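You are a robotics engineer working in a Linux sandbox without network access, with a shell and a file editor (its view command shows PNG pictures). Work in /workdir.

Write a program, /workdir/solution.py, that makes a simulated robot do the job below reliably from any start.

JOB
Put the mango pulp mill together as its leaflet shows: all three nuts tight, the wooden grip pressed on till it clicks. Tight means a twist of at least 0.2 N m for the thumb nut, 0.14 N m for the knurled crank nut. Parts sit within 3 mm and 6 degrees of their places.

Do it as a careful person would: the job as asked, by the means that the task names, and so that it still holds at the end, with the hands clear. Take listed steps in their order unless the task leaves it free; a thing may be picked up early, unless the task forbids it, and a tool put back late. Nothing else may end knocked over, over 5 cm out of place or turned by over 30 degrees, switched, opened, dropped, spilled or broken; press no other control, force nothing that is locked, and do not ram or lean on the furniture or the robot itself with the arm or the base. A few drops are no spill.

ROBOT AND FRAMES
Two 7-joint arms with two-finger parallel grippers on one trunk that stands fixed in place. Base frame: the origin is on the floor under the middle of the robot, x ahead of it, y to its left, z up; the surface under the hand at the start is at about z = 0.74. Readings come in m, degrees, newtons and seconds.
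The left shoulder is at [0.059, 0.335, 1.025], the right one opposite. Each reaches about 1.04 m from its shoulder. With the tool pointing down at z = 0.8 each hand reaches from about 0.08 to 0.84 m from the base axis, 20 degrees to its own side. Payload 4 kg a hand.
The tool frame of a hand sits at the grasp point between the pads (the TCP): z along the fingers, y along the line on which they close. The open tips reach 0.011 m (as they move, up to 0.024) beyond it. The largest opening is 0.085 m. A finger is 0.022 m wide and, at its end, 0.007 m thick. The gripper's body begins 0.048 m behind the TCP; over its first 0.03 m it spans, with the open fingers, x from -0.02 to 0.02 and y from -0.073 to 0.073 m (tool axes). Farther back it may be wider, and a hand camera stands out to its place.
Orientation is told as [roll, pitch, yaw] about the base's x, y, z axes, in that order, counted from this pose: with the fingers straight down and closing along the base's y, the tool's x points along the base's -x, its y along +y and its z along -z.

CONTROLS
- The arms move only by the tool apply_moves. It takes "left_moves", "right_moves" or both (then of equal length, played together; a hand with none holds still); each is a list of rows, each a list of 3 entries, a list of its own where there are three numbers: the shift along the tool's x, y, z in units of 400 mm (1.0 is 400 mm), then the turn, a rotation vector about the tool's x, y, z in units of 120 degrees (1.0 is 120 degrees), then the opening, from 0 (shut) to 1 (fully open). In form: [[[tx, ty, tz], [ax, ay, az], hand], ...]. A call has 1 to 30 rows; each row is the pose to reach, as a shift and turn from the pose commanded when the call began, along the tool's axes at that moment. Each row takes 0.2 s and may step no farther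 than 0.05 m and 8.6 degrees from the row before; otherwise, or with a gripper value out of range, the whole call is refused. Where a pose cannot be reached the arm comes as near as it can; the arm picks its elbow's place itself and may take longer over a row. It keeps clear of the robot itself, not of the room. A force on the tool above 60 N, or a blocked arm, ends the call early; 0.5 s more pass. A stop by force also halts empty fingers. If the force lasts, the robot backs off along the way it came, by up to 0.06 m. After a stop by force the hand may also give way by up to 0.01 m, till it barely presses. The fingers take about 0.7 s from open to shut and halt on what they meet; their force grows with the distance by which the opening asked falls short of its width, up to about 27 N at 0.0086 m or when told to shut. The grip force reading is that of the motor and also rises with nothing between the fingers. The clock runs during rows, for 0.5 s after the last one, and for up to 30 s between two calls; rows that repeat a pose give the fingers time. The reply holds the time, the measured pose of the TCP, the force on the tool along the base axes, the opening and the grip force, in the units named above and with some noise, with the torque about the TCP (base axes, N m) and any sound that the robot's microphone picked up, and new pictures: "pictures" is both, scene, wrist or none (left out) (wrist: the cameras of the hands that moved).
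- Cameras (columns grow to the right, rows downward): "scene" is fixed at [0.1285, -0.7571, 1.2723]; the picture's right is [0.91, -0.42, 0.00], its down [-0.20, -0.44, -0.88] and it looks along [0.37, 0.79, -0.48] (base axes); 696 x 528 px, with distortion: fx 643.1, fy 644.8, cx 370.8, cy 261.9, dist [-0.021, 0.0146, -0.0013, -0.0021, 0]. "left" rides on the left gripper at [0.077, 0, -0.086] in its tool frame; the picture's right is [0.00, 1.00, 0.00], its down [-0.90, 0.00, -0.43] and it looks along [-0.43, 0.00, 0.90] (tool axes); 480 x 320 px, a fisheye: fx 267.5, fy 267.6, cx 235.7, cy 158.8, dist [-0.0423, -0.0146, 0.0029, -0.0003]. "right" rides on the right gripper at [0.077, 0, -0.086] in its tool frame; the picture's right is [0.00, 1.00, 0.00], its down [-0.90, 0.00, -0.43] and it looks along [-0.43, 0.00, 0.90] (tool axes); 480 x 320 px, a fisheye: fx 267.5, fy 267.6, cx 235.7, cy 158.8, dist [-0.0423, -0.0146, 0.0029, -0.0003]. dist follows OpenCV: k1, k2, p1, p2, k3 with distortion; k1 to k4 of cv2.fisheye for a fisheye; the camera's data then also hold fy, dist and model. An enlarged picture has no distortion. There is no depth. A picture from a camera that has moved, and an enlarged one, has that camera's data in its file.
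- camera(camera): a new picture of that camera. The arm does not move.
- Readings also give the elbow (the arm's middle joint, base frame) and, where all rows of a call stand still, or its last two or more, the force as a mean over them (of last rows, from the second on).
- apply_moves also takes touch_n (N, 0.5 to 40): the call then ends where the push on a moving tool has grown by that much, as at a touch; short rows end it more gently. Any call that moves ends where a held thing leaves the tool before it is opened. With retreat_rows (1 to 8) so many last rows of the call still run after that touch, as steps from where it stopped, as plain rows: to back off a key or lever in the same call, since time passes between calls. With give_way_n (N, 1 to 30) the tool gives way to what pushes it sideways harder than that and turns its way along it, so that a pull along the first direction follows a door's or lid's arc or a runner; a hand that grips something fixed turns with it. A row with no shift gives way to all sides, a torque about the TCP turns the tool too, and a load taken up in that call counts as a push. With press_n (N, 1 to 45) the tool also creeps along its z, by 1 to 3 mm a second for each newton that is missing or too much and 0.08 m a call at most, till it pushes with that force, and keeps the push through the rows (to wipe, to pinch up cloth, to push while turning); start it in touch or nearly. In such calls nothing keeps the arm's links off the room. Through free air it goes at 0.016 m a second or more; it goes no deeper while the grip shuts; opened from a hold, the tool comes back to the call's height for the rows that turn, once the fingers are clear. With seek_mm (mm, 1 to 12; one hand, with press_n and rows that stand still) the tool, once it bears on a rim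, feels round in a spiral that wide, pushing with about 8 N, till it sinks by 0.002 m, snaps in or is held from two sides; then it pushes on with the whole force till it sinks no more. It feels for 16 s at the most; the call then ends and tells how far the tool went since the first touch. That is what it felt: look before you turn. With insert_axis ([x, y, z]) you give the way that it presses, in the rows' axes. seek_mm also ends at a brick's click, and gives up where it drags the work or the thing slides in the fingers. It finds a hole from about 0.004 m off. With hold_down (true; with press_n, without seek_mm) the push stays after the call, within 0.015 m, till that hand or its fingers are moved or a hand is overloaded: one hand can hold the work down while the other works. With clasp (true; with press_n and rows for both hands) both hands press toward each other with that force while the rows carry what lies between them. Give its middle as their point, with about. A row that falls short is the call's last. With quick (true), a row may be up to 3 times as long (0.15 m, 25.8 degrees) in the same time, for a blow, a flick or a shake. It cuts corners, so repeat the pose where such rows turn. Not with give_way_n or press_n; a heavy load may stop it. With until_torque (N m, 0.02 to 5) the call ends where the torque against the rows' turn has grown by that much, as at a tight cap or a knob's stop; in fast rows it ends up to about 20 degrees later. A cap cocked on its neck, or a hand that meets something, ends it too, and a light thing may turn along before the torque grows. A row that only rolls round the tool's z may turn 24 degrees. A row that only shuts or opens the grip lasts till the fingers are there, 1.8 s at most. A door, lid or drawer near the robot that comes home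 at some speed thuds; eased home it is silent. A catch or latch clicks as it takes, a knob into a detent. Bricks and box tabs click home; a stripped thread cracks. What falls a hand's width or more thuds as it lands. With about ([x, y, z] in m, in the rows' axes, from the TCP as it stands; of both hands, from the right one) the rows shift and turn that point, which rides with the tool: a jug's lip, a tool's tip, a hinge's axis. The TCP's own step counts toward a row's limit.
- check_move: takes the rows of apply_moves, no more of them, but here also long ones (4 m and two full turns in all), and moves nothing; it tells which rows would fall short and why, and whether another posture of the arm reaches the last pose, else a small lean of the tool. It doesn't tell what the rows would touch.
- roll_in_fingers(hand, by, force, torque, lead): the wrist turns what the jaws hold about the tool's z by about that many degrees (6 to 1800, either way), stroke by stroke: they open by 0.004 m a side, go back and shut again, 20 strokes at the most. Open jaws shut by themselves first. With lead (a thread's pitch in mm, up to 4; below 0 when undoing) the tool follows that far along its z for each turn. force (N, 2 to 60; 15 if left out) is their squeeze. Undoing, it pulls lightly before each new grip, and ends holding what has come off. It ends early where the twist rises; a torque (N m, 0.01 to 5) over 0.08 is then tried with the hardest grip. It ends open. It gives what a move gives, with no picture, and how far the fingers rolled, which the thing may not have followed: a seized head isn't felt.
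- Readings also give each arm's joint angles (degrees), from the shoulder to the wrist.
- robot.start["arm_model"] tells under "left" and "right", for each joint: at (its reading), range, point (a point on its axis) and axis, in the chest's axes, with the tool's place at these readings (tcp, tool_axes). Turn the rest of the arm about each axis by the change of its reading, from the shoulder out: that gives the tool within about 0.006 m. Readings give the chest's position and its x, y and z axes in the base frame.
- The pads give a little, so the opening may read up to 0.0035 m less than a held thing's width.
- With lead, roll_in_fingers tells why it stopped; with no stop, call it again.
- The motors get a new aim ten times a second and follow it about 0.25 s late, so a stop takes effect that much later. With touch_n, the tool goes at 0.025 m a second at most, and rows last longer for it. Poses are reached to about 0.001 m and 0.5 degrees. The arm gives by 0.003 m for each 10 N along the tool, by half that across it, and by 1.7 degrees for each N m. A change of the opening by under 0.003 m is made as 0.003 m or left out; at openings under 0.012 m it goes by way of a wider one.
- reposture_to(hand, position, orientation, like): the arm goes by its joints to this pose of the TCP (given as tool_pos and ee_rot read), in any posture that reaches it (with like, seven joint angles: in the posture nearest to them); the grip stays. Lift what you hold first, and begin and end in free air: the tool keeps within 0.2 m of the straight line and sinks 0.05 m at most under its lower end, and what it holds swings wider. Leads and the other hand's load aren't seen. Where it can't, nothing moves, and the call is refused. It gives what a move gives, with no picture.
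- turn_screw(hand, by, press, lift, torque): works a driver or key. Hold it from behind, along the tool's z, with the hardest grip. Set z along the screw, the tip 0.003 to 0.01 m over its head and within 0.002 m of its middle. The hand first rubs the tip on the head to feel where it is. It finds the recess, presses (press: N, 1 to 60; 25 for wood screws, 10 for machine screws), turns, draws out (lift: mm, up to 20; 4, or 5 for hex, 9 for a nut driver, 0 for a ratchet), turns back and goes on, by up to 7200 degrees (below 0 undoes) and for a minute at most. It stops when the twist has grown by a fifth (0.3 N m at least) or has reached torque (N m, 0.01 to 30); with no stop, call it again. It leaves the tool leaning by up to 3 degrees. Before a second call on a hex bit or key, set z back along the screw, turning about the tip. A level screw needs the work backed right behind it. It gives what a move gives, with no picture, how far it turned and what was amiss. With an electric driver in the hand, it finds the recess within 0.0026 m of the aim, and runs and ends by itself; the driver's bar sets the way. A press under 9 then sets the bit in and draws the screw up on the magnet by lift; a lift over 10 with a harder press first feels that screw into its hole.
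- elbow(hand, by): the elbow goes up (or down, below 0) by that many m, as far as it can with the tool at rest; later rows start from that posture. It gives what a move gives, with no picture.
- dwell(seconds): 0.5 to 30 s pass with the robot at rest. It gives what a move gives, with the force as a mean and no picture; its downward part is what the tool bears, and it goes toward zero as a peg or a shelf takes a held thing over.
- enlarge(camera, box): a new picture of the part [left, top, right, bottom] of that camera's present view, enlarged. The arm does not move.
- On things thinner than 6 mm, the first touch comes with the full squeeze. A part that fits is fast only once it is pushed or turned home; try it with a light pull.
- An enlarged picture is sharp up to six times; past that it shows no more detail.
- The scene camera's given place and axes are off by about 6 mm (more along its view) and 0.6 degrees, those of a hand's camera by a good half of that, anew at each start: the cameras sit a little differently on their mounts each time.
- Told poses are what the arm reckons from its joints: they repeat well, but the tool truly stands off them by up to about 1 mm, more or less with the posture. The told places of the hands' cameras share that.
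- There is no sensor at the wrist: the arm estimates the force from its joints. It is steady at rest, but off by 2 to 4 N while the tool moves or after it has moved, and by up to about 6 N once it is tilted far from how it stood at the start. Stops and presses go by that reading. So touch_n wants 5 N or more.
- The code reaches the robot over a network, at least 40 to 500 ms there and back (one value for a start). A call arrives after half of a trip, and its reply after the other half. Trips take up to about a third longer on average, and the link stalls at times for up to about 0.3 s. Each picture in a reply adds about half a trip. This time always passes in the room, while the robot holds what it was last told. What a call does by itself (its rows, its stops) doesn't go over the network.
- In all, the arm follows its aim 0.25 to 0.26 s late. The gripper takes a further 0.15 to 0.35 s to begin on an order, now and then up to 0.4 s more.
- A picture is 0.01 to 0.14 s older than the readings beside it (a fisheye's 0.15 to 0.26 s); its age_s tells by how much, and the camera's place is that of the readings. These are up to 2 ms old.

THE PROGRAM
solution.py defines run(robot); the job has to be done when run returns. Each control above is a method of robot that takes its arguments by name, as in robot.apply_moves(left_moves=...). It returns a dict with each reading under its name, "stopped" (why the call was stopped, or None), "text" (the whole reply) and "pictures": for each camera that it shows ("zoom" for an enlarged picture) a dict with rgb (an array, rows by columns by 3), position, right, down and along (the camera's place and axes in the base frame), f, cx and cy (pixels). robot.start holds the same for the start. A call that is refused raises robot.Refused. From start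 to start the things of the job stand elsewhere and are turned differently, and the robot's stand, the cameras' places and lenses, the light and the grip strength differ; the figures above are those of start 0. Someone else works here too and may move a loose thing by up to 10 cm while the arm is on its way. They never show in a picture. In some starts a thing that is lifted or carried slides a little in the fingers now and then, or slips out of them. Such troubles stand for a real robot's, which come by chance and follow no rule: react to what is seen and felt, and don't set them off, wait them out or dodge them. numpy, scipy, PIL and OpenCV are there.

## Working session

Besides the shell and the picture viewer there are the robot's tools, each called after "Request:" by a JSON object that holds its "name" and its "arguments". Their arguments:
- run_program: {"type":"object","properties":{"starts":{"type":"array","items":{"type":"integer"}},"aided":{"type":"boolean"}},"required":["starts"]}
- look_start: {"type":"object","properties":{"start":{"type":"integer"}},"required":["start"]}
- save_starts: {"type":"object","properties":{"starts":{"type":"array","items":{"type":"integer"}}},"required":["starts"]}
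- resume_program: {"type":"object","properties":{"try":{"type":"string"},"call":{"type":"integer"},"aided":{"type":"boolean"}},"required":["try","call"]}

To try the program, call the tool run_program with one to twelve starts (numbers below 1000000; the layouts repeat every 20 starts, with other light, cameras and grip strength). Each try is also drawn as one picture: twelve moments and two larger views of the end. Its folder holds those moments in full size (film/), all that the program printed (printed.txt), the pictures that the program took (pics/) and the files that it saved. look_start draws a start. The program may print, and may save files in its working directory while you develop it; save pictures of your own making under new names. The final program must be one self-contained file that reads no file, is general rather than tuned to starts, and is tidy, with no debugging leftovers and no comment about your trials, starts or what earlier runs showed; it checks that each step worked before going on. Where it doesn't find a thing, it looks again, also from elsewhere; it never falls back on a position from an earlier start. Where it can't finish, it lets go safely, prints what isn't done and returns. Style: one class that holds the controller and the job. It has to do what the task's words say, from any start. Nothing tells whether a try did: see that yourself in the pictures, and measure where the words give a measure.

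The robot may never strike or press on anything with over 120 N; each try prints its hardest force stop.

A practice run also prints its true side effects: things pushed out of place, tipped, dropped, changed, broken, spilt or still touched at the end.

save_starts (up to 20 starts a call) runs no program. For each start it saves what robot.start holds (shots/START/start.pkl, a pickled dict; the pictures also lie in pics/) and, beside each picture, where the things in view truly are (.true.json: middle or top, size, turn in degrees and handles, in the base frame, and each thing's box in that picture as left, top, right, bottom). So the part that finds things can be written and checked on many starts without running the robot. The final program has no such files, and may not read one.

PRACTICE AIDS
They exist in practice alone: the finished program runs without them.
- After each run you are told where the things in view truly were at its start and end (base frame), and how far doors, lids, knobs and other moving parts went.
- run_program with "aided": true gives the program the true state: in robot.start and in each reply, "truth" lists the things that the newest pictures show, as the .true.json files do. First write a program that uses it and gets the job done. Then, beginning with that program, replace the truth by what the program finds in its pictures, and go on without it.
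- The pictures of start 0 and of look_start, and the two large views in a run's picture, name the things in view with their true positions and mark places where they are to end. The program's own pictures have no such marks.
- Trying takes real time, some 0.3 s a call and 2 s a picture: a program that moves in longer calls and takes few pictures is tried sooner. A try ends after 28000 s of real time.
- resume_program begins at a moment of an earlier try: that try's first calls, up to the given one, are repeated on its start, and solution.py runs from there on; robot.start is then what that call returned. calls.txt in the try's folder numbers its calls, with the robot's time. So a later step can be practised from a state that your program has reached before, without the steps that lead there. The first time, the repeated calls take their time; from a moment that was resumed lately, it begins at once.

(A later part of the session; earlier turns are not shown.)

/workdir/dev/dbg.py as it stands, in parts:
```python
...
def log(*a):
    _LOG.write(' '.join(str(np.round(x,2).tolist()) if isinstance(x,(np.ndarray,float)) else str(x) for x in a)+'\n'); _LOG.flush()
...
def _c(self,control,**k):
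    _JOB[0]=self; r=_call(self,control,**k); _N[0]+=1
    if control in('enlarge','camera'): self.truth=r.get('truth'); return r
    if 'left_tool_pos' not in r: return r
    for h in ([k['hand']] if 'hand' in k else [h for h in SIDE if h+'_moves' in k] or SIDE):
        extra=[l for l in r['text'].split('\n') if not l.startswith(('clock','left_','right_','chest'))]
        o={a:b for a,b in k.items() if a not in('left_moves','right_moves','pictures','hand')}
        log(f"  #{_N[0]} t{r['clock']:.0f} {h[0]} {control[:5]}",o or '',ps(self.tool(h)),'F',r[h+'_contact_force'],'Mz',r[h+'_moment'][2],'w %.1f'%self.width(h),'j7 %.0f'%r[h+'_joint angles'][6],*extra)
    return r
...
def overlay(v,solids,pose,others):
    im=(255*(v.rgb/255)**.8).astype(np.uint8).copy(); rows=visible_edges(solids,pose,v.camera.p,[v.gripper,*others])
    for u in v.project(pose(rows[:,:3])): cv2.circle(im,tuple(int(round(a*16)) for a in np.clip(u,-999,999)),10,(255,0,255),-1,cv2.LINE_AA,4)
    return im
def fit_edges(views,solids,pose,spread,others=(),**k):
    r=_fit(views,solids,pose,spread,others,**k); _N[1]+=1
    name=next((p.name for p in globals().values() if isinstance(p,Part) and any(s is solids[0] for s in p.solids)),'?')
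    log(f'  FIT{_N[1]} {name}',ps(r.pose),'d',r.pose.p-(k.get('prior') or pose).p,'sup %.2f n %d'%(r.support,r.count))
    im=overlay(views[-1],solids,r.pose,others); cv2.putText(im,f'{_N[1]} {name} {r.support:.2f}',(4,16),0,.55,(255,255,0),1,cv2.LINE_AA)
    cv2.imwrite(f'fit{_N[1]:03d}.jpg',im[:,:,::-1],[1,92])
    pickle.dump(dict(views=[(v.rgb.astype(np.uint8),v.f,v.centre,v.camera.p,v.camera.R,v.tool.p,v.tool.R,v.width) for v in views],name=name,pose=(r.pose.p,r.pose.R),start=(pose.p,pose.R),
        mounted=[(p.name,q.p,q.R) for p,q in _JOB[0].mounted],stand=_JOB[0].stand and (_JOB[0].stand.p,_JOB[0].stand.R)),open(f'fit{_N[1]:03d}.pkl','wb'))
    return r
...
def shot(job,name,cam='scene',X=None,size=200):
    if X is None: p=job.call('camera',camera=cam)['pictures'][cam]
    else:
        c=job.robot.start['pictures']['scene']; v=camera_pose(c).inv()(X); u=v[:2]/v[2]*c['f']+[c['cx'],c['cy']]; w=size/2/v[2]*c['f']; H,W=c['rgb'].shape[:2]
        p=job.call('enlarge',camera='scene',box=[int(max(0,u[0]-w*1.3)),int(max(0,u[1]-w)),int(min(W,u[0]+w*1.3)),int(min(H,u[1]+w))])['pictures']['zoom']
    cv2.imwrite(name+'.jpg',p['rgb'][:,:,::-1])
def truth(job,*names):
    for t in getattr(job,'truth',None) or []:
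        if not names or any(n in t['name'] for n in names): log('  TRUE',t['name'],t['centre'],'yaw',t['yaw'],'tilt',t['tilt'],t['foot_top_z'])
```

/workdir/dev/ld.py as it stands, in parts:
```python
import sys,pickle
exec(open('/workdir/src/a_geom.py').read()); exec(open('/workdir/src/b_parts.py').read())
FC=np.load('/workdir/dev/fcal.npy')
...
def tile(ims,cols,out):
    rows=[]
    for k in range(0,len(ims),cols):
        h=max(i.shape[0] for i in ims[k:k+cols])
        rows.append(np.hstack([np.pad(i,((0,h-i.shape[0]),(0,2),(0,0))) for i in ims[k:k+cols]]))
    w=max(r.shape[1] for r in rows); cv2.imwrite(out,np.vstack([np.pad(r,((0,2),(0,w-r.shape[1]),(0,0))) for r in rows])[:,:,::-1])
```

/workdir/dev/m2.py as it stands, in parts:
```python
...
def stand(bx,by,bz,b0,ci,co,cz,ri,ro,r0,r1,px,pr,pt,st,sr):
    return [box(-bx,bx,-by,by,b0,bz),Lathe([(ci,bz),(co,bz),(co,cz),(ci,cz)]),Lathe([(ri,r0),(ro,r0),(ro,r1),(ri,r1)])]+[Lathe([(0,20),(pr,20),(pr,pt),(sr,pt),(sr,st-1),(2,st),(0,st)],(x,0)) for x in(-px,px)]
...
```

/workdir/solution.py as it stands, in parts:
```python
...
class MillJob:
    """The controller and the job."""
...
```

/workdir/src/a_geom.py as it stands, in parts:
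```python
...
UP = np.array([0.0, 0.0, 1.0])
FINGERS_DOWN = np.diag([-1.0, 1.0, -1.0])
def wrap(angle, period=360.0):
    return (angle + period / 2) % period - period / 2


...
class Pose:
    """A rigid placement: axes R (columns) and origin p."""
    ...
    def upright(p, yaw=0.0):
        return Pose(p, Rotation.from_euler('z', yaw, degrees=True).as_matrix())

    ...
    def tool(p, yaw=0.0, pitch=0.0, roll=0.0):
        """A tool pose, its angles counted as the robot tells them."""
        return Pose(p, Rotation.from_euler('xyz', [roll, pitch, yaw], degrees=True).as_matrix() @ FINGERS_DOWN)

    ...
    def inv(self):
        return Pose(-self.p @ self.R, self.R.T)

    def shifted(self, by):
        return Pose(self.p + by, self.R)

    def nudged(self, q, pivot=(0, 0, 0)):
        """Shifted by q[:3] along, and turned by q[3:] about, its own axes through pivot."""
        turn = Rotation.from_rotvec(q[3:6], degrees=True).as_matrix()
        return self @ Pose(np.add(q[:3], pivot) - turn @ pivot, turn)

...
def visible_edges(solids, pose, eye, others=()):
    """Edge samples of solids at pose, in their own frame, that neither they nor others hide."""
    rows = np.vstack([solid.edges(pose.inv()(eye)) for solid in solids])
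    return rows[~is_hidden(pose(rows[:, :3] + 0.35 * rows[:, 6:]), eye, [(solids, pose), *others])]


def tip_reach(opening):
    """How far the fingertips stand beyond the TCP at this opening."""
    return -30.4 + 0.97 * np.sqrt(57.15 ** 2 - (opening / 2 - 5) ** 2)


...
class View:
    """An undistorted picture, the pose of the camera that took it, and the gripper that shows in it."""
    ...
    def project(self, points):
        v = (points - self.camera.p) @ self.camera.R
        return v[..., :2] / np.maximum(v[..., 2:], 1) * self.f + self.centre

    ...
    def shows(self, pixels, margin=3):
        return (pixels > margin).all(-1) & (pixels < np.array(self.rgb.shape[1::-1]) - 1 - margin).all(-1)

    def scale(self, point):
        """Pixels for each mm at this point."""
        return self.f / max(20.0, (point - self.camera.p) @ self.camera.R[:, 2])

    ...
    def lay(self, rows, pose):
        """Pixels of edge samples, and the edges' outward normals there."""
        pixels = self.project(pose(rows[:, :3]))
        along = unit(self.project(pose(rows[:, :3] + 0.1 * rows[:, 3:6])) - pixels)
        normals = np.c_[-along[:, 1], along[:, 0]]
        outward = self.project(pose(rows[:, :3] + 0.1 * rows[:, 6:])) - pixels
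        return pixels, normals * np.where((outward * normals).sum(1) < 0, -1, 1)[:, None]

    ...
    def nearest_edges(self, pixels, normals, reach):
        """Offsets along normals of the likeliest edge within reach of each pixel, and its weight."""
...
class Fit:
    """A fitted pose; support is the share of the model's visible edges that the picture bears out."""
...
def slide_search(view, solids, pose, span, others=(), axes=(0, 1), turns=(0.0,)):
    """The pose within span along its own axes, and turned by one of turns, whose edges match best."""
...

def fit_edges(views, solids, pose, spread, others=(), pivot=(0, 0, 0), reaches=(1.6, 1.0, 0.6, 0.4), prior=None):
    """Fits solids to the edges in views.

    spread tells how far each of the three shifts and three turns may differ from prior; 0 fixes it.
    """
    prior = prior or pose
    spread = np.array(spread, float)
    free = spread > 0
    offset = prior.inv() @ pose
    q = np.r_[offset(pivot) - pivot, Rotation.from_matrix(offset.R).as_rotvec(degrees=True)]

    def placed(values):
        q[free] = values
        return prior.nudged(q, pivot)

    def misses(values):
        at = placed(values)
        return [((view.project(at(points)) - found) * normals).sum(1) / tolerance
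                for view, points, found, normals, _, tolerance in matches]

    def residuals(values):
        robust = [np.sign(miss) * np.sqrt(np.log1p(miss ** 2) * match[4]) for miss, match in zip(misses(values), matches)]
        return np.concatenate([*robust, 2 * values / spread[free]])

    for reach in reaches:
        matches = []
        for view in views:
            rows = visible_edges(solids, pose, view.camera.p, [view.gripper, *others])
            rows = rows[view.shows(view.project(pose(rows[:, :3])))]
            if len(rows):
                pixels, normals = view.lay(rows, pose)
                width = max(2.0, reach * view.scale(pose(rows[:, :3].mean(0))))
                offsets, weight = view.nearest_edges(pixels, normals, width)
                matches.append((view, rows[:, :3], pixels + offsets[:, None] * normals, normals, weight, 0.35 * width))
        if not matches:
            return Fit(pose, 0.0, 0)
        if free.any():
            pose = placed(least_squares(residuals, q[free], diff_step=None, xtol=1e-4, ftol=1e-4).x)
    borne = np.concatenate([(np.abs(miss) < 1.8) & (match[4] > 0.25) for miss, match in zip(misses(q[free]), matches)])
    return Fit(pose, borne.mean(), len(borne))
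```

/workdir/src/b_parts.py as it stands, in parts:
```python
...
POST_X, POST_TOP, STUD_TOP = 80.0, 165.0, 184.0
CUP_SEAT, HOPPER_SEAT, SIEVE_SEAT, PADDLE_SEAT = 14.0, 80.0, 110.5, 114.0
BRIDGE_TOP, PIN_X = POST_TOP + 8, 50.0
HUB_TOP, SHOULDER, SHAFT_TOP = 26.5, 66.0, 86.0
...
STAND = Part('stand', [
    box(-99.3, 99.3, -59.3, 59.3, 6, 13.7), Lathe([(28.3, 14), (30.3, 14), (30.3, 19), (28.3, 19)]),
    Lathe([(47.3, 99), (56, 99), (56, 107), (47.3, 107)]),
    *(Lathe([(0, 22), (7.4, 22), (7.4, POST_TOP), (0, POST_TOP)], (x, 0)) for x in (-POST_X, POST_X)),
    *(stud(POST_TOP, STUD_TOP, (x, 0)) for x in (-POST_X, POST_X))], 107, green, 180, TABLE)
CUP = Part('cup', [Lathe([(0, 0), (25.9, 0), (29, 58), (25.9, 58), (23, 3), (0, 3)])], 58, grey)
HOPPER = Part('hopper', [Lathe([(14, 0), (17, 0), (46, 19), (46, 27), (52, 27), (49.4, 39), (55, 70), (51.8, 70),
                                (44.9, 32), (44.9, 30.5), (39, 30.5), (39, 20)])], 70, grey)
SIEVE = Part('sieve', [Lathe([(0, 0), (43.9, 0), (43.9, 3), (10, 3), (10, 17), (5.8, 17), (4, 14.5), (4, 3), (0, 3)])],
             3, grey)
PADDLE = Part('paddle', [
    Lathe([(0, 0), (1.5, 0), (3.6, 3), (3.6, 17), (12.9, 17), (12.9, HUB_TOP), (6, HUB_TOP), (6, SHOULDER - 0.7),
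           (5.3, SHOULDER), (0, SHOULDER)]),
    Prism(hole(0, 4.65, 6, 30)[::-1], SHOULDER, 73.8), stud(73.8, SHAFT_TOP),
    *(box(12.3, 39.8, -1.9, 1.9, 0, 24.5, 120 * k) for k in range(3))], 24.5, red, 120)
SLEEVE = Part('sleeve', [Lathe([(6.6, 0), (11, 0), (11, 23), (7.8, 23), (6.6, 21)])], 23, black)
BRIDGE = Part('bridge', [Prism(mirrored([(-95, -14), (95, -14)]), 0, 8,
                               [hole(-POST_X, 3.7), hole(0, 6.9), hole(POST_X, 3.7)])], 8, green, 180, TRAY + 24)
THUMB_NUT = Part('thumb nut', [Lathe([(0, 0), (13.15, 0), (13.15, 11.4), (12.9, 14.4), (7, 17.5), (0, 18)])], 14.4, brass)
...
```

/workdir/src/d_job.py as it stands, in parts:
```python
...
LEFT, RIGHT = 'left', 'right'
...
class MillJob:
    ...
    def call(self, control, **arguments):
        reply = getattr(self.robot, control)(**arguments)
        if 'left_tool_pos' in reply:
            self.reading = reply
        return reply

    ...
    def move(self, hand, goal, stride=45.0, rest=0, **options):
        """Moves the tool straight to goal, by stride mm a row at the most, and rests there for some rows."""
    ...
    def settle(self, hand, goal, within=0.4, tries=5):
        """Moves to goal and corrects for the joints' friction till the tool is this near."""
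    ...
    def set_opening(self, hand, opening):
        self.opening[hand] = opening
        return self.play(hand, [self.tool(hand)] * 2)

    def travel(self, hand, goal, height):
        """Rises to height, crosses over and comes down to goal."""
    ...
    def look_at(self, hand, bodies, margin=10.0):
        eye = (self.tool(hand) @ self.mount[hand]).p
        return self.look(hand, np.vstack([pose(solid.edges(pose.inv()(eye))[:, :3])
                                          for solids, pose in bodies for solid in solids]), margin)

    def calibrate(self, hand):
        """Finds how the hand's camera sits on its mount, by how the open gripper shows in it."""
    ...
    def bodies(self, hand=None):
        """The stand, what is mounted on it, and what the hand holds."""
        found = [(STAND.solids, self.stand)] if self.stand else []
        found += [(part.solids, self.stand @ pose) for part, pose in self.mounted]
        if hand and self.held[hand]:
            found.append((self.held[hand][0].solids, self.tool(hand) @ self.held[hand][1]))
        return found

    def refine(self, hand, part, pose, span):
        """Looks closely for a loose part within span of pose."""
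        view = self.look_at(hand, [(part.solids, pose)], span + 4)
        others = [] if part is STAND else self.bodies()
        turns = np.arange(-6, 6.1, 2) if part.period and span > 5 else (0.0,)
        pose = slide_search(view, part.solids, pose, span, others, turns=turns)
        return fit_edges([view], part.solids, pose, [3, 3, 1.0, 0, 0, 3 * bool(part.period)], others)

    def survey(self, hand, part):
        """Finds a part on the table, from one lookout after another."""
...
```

View /workdir/v/a.png

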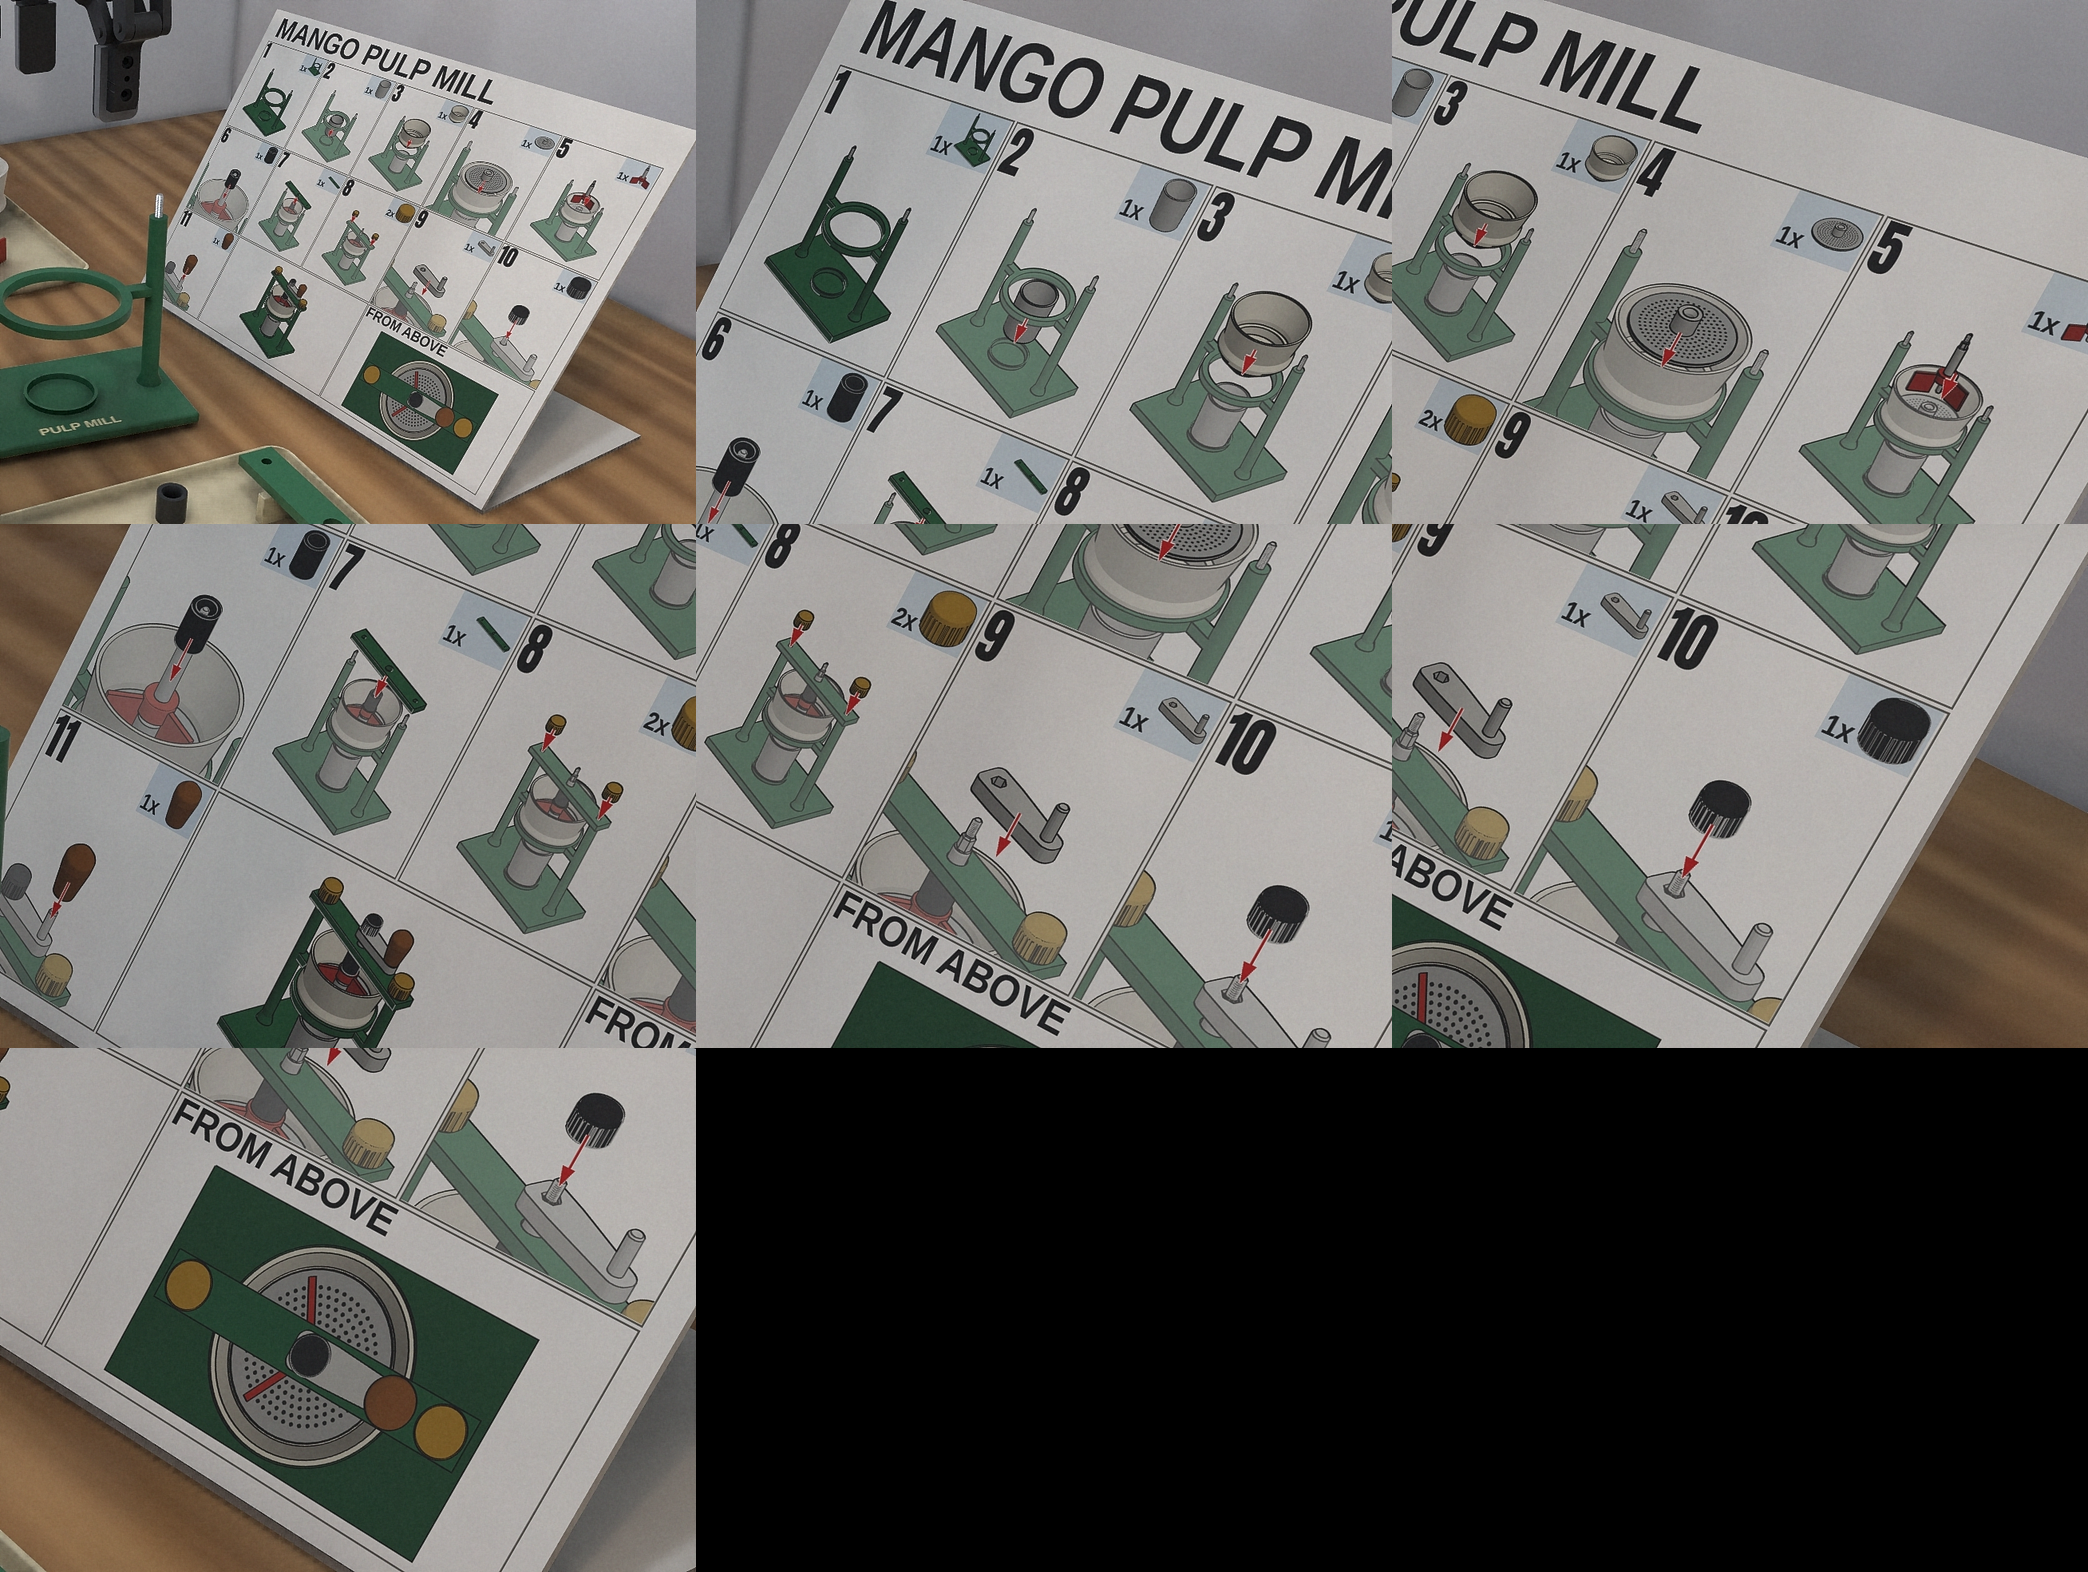

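```bash
cd /workdir; python3 - <<'E'
s=open('src/a_geom.py').read()
i=s.index('def fit_edges')
s=s[:i]+'''def fit_edges(views, solids, pose, spread, others=(), pivot=(0, 0, 0), reaches=(1.6, 1.0, 0.6, 0.4), prior=None):
    """Fits solids to the edges in views, starting from pose.

    spread tells how far each of the three shifts and three turns may differ from prior; 0 fixes it.
    """
    prior = prior or pose
    free = np.array(spread) > 0
    stiffness = 4 / np.array(spread, float)[free] ** 2
    offset = prior.inv() @ pose
    q = np.r_[offset(pivot) - pivot, Rotation.from_matrix(offset.R).as_rotvec(degrees=True)]

    def misses(values):
        at = prior.nudged(values, pivot)
        return np.concatenate([((view.project(at(points)) - found) * normals).sum(1) / tolerance
                               for view, points, found, normals, tolerance in matches])

    for reach in reaches:
        matches, weights = [], np.zeros(0)
        for view in views:
            rows = visible_edges(solids, pose, view.camera.p, [view.gripper, *others])
            rows = rows[view.shows(view.project(pose(rows[:, :3])))]
            if len(rows):
                pixels, normals = view.lay(rows, pose)
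                width = max(2.0, reach * view.scale(pose(rows[:, :3].mean(0))))
                offsets, weight = view.nearest_edges(pixels, normals, width)
                matches.append((view, rows[:, :3], pixels + offsets[:, None] * normals, normals, 0.35 * width))
                weights = np.r_[weights, weight]
        if not matches:
            return Fit(pose, 0.0, 0)
        miss = misses(q)
        slopes = np.array([(misses(q + 0.01 * way) - miss) / 0.01 for way in np.eye(6)])[free]
        for _ in range(8):
            pulls = slopes * weights / (1 + miss ** 2)
            step = -np.linalg.solve(pulls @ slopes.T + np.diag(stiffness), pulls @ miss + stiffness * q[free])
            q[free] += step
            miss = miss + step @ slopes
        pose = prior.nudged(q, pivot)
    return Fit(pose, np.mean((np.abs(miss) < 1.8) & (weights > 0.25)), len(miss))
'''
open('src/a_geom.py','w').write(s)
s=open('src/b_parts.py').read()
s=s.replace("14.0, 80.0, 110.5, 114.0","14.0, 79.1, 109.6, 113.9")
open('src/b_parts.py','w').write(s)
s=open('dev/dbg.py').read()
s=s.replace("""extra=[l for l in r['text'].split('\\n') if not l.startswith(('clock','left_','right_','chest'))]""","""extra=[l for l in r['text'].split('\\n') if not l.startswith(('clock','left_','right_','chest')) and 'joints allow a turn' not in l]""")
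s=s.replace("""        if not names or any(n in t['name'] for n in names): log(""","""        if not names or any(n in t['name'] for n in names): log(""")
s+='''
def save_state(job,tag):
    d={k:v for k,v in job.__dict__.items() if k not in('robot','reading','truth')}
    class P(pickle.Pickler):
        def persistent_id(self,o):
            if isinstance(o,Part): return ('part',o.name)
            if isinstance(o,Pose): return ('pose',o.p.tolist(),o.R.tolist())
            if isinstance(o,np.ndarray) and o.ndim==3: return ('img',o.shape)
    with open(f'state_{_N[0]:04d}_{tag}.pkl','wb') as f: P(f,2).dump((_N,d))
    log('STATE',_N[0],tag)
def load_state(robot,blob):
    import io,base64
    parts={p.name:p for p in globals().values() if isinstance(p,Part)}
    class U(pickle.Unpickler):
        def persistent_load(self,t):
            return parts[t[1]] if t[0]=='part' else Pose(t[1],t[2]) if t[0]=='pose' else np.zeros(t[1],np.uint8)
    n,d=U(io.BytesIO(base64.b64decode(blob))).load(); _N[:]=n
    j=MillJob.__new__(MillJob); j.__dict__.update(d); j.robot=robot; j.reading=robot.start; _JOB[0]=j
    return j
'''
s=s.replace("c=job.robot.start['pictures']['scene']","c=job.scene")
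s+='''
_init=MillJob.__init__
def _i(self,robot):
    _init(self,robot); self.scene=robot.start['pictures']['scene']; _JOB[0]=self
MillJob.__init__=_i
'''
open('dev/dbg.py','w').write(s)
E
cat > build.sh <<'E'
#!/bin/bash
# usage: build.sh dev/x.py [state.pkl]
cd /workdir
cat src/[a-z]_*.py dev/dbg.py > solution.py
if [ -n "$2" ]; then echo "STATE='$(base64 -w0 $2)'" >> solution.py; else echo "STATE=None" >> solution.py; fi
cat $1 >> solution.py
python3 -m py_compile solution.py
E
chmod +x build.sh
cat > dev/refit.py <<'E'
import sys,pickle,glob
exec(open('/workdir/dev/ld.py').read())
PARTS={p.name:p for p in list(globals().values()) if isinstance(p,Part)}
def load(f):
    d=pickle.load(open(f,'rb'))
    vs=[View(dict(rgb=v[0],f=v[1],cx=v[2][0],cy=v[2][1]),Pose(v[3],v[4]),Pose(v[5],v[6]),v[7]) for v in d['views']]
    st=d['stand'] and Pose(*d['stand'])
    others=[(STAND.solids,st)]+[(PARTS[n].solids,st@Pose(p,R)) for n,p,R in d['mounted']] if st else []
    return vs,PARTS.get(d['name']),Pose(*d['start']),Pose(*d['pose']),others
def ps(P):
    e=Rotation.from_matrix(P.R if P.R[2,2]>0 else P.R@FINGERS_DOWN).as_euler('xyz',degrees=True)
    return '(%.1f %.1f %.1f | %.1f %.1f %.1f)'%(*P.p,*e)
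E
python3 - <<'E'
exec(open('/workdir/dev/refit.py').read())
ims=[]
for n in (4,6,10,12,16,18,22,24):
    vs,part,s,p,o=load(f'/workdir/runs/007_start0/fit{n:03d}.pkl')
    piv=s.inv()(vs[0].tool([0,0,15]))
    r=fit_edges(vs,part.solids,s,[2,2,2,4,4,3*bool(part.period)],pivot=piv,reaches=(5,3,1.6,1,.6,.4))
    print(n,part.name,ps(s),ps(r.pose),'%.2f'%r.support,r.count)
    ims.append(overlay(vs[0],[(part.solids,r.pose)]))
tile(ims,4,'/workdir/v/a.png')
E
```

```text
4 cup (417.9 248.8 782.5 | 0.0 -0.1 0.5) (418.0 249.2 782.4 | 0.2 -0.4 0.5) 0.88 229
6 cup (505.6 -13.4 862.7 | -0.2 0.1 7.9) (505.7 -13.1 862.6 | -0.1 -0.2 7.9) 0.86 229
10 hopper (571.8 373.2 782.4 | -0.3 -0.3 0.4) (574.8 371.5 780.3 | -2.8 -2.2 0.5) 0.47 290
12 hopper (505.5 -12.3 869.5 | 0.1 -0.3 7.9) (508.6 -14.1 867.0 | -1.6 -1.6 7.9) 0.63 290
16 sieve (427.5 374.0 783.6 | 0.0 0.0 0.0) (427.8 374.3 782.8 | 0.4 -0.0 -0.0) 0.72 155
18 sieve (506.4 -12.5 909.9 | 0.3 -0.2 7.7) (506.2 -12.8 910.0 | 0.4 -0.3 7.7) 0.87 154
22 paddle (546.2 250.3 784.0 | 0.0 0.0 29.7) (546.5 250.3 784.5 | -0.3 -0.4 29.8) 0.74 307
24 paddle (505.4 -12.0 894.5 | -0.1 -0.1 52.7) (505.7 -11.8 894.5 | -0.2 -0.4 52.7) 0.67 309
```

View /workdir/v/a.png

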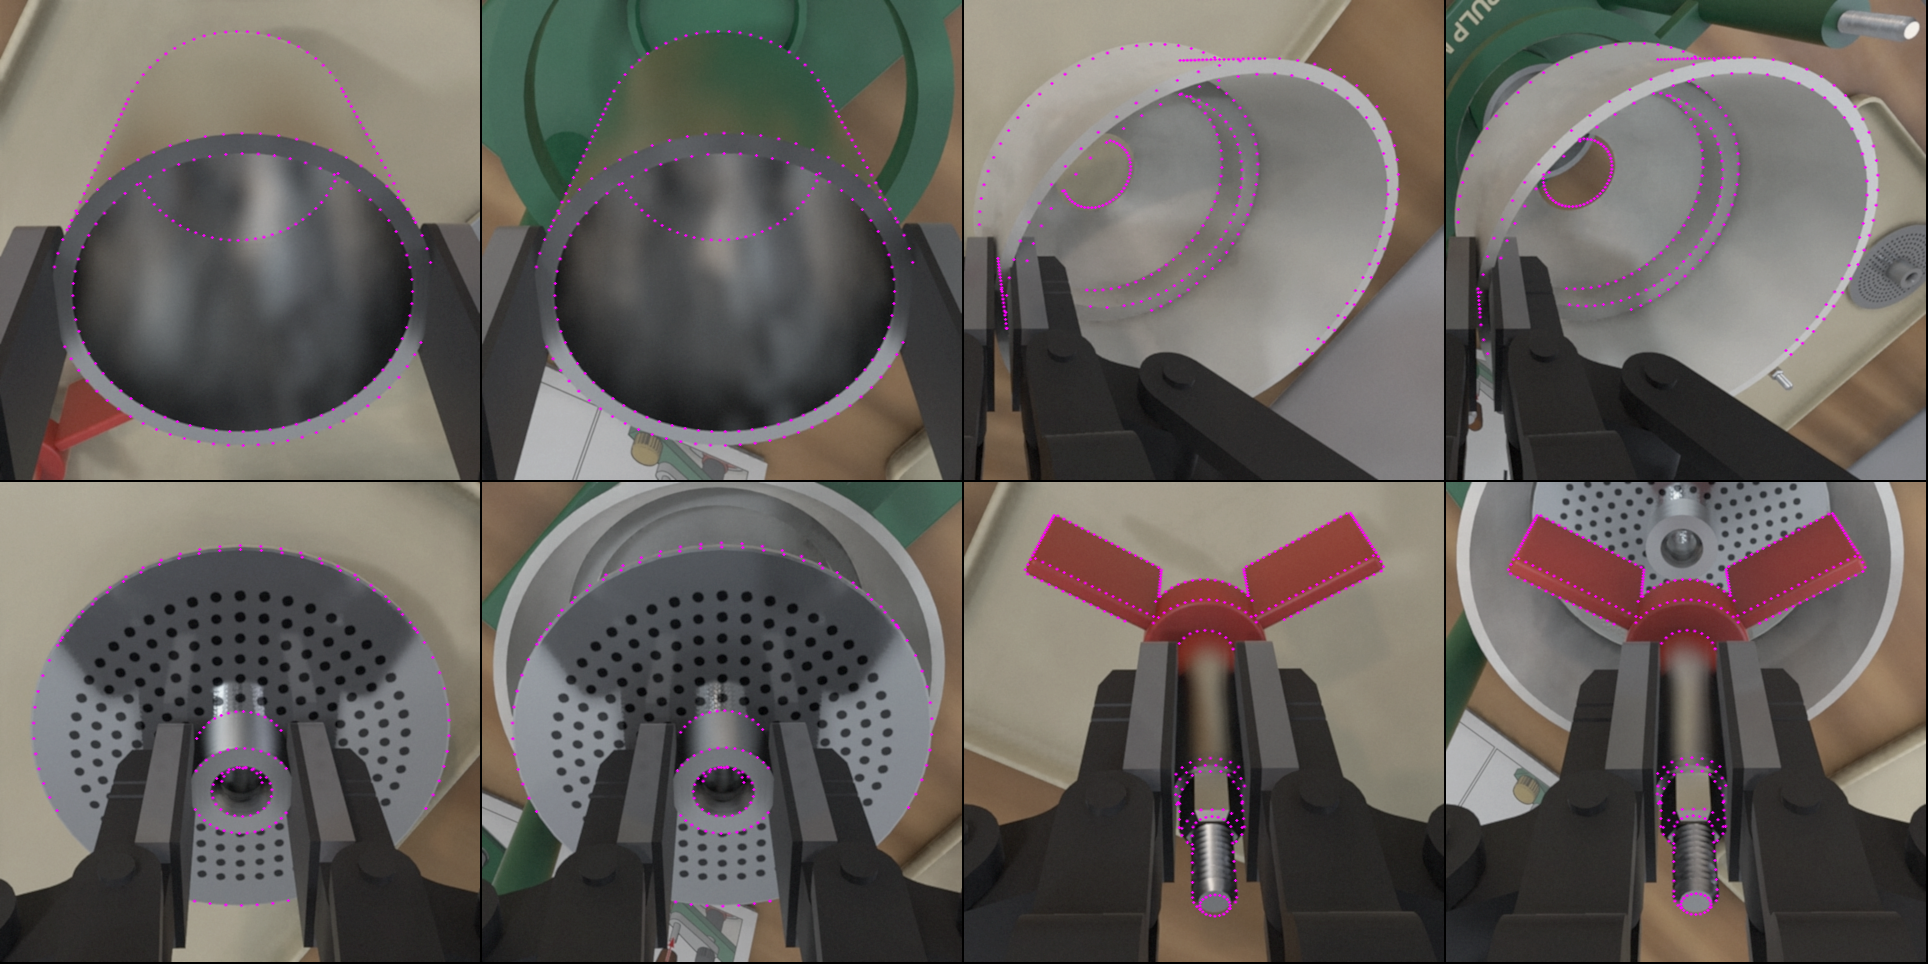

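```bash
cd /workdir; tail -3 runs/007_start0/calls.txt | cut -c1-200; cat > dev/p.py <<'E'
def take(j,hand,part,yaw,grip_z,w,off=(0,0),roll=0,pose=None,squeeze=0):
    pose=pose or j.survey(hand,part)
    def G(pose):
        y=yaw if not part.period or part is PADDLE else pose.yaw+wrap(yaw-pose.yaw,180)
        T=Pose.tool(Pose.upright(pose.p,pose.yaw if part.period else y)([*off,grip_z]),y,0,roll)
        return T.nudged([0,0,-tip_reach(w),0,0,0])
    j.opening[hand]=min(85,w+20); up=part.height-grip_z+20
    j.travel(hand,G(pose).shifted(up*UP),1000)
    pose=j.refine(hand,part,pose,5).pose; g=G(pose)
    j.settle(hand,g.shifted((up-15)*UP),1); j.move(hand,g,stride=5,touch_n=10); j.settle(hand,g)
    j.set_opening(hand,squeeze); held=j.tool(hand).inv()@pose; log('HELD',part.name,ps(held))
    j.move(hand,g.shifted(40*UP),stride=15,rest=3); j.held[hand]=(part,held); inhand(j,hand)
def inhand(j,hand):
    part,held=j.held[hand]; P=j.tool(hand)@held; v=j.look_at(hand,[(part.solids,P)],6)
    r=fit_edges([v],part.solids,P,[1.5,1.5,1,2,2,2*bool(part.period)],pivot=held.inv()([0,0,15])); held=j.tool(hand).inv()@r.pose; j.held[hand]=(part,held); log('INHAND',ps(held))
def restand(j,hand):
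    v=j.look_at(hand,[(STAND.solids,j.stand)],5); o=j.bodies(hand)[1:]
    j.stand=fit_edges([v],STAND.solids,slide_search(v,STAND.solids,j.stand,4,o),[3,3,1.5,0,0,2],o).pose
def put(j,hand,seat,yaw,hover,slow=12,over=2,keep=False,**k):
    part,held=j.held[hand]
    def G():
        P=j.stand@seat
        if not part.period: P=P.nudged([0,0,0,0,0,wrap(yaw-(P@held.inv()).yaw)])
        return P@held.inv()
    j.travel(hand,G().shifted(max(hover,0)*UP),j.stand.p[2]+235+held.p[2])
    restand(j,hand); inhand(j,hand); part,held=j.held[hand]; g=G(); log('GOAL',ps(g))
    j.settle(hand,g.shifted(slow*UP)); j.move(hand,g.shifted(-over*UP),stride=1.2,touch_n=7,**k); log('END',j.tool(hand).p-g.p)
    return g
def release(j,hand,seat,more=10,up=60,part=None):
    part=part or j.held[hand][0]; j.set_opening(hand,j.width(hand)+more); j.held[hand]=None
    j.move(hand,j.tool(hand).shifted(up*UP),stride=15,rest=3)
    P=j.stand@seat; v=j.look_at(hand,[(part.solids,P)],6); o=j.bodies()
    r=fit_edges([v],part.solids,slide_search(v,part.solids,P,4,o),[3,3,3,2,2,5*bool(part.period)],o); rel=j.stand.inv()@r.pose; log('SEAT',part.name,ps(rel)); j.mounted.append((part,rel)); truth(j,part.name,'stand')
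S=lambda z,x=0,yaw=0:Pose.upright((x,0,z),yaw)
E
cat > dev/x2.py <<'E'
def run(robot):
    st=dict(robot.start); st['pictures']={c:robot.camera(camera=c)['pictures'][c] for c in('left','right','scene')}
    class R:
        start=st
        def __getattr__(s,n): return getattr(robot,n)
    _N[0]=112
    j=MillJob(R()); j.set_opening(LEFT,85); j.calibrate(LEFT); j.calibrate(RIGHT)
    j.stand=Pose.upright((505.4,-12.8,739.6),172.3-180)
    j.mounted=[(CUP,S(CUP_SEAT)),(HOPPER,S(HOPPER_SEAT)),(SIEVE,S(SIEVE_SEAT)),(PADDLE,S(PADDLE_SEAT,0,-60))]
    seat=S(PADDLE_SEAT+HUB_TOP)
    take(j,RIGHT,SLEEVE,-30,9,22); put(j,RIGHT,seat,-50,75,slow=62); release(j,RIGHT,seat,10,80); save_state(j,'sleeve')
    take(j,RIGHT,BRIDGE,-90,0,28); seat=S(POST_TOP,0,0); put(j,RIGHT,seat,0,45,slow=22); shot(j,'s_br',X=j.stand([0,0,170])); release(j,RIGHT,seat,10,70); save_state(j,'bridge')
    take(j,RIGHT,THUMB_NUT,-30,3,26.3); seat=S(STUD_TOP,-POST_X); put(j,RIGHT,seat,-60,15,slow=4,over=6); save_state(j,'nut_on')
    shot(j,'s_nut',X=j.stand@seat and (j.stand@seat).p,size=80)
    r=j.call('roll_in_fingers',hand=RIGHT,by=360,lead=1.0,torque=0.25); print(r['text'])
    shot(j,'s_nut2',X=(j.stand@seat).p,size=80); truth(j,'nut','stand')
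E
cat dev/p.py dev/x2.py > /tmp/x.py; ./build.sh /tmp/x.py
```

```text
107 174.2 s enlarge
108 175.9 s apply_moves
109 179.4 s apply_moves
```

Request:
{"name": "resume_program", "arguments": {"try": "007_start0", "call": 109, "aided": true}}

```text
start 0: the program ran to its end; ended at 356 s after 90 calls; force stops 0; side effects: none; picture: runs/008_start0/film.png
truly, at the start (base frame, m): pulp mill stand middle [0.506, -0.012, 0.832], turned -7.0 degrees; pulp cup middle [0.417, 0.249, 0.773], turned -90.0 degrees; mill hopper middle [0.572, 0.374, 0.779], turned -90.0 degrees; sieve disc middle [0.427, 0.374, 0.752], turned -90.0 degrees; mill paddle middle [0.547, 0.241, 0.787], turned -90.0 degrees; shaft sleeve middle [0.51, -0.181, 0.755], turned -92.0 degrees; mill bridge middle [0.582, -0.269, 0.772], turned -92.0 degrees; mill crank middle [0.507, -0.28, 0.759], turned -92.0 degrees; thumb nut middle [0.39, -0.182, 0.753], turned -92.0 degrees; thumb nut middle [0.388, -0.252, 0.753], turned -92.0 degrees; knurled crank nut middle [0.385, -0.332, 0.752], turned -92.0 degrees; crank grip middle [0.444, -0.349, 0.761], turned -92.0 degrees; mill bowl tray middle [0.502, 0.319, 0.747], turned -90.0 degrees; mill crank tray middle [0.482, -0.265, 0.754], turned -92.0 degrees; pulp mill leaflet middle [0.791, -0.051, 0.873], turned -83.0 degrees
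truly, at the end (base frame, m): pulp mill stand middle [0.506, -0.012, 0.832], turned -7.0 degrees; pulp cup middle [0.505, -0.013, 0.783], turned -82.0 degrees; mill hopper middle [0.506, -0.013, 0.854], turned -83.0 degrees; sieve disc middle [0.506, -0.013, 0.858], turned -82.0 degrees; mill paddle middle [0.509, -0.02, 0.896], turned -67.0 degrees; shaft sleeve middle [0.506, -0.012, 0.892], turned -113.0 degrees; mill bridge middle [0.506, -0.012, 0.909], turned 173.0 degrees; mill crank middle [0.507, -0.28, 0.759], turned -92.0 degrees; thumb nut middle [0.426, -0.002, 0.927], turned -123.0 degrees; thumb nut middle [0.388, -0.252, 0.753], turned -92.0 degrees; knurled crank nut middle [0.385, -0.332, 0.752], turned -92.0 degrees; crank grip middle [0.444, -0.349, 0.761], turned -92.0 degrees; mill crank tray middle [0.482, -0.265, 0.754], turned -92.0 degrees; mill bowl tray middle [0.502, 0.319, 0.747], turned -90.0 degrees; pulp mill leaflet middle [0.791, -0.051, 0.873], turned -83.0 degrees
clock: 355.8
left_tool_pos: [0.3999, 0.2901, 1.0899]
left_ee_rot: [-0.1, 0.0, 9.8]
left_contact_force: [-0.8, 0.5, 1.0]
left_mean force: [-0.75, 0.52, 0.99]
left_moment: [-0.21, -0.11, 0.15]
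left_opening: 0.0851
left_grip_force: 0.1
left_joint angles: [4.7, 4.2, -1.9, 94.0, 0.1, 81.7, 163.6]
left_elbow: [0.0912, 0.3332, 1.444]
right_tool_pos: [0.4269, -0.0027, 0.9473]
right_ee_rot: [0.0, -0.2, 119.9]
right_contact_force: [0.1, 0.2, -0.5]
right_mean force: [0.15, 0.11, -0.36]
right_moment: [-0.17, 0.01, 0.01]
right_opening: 0.0392
right_grip_force: 0.1
right_joint angles: [54.5, 30.1, 20.6, 86.4, -11.4, 65.5, -91.8]
right_elbow: [0.1879, -0.1601, 1.388]
chest position: [0.0, -0.0002, 1.025]
chest axes: [[1.0, 0.0, 0.0], [0.0, 1.0, 0.0], [0.0, 0.0, 1.0]]
fingers rolled: 360.0
strokes: 3
```

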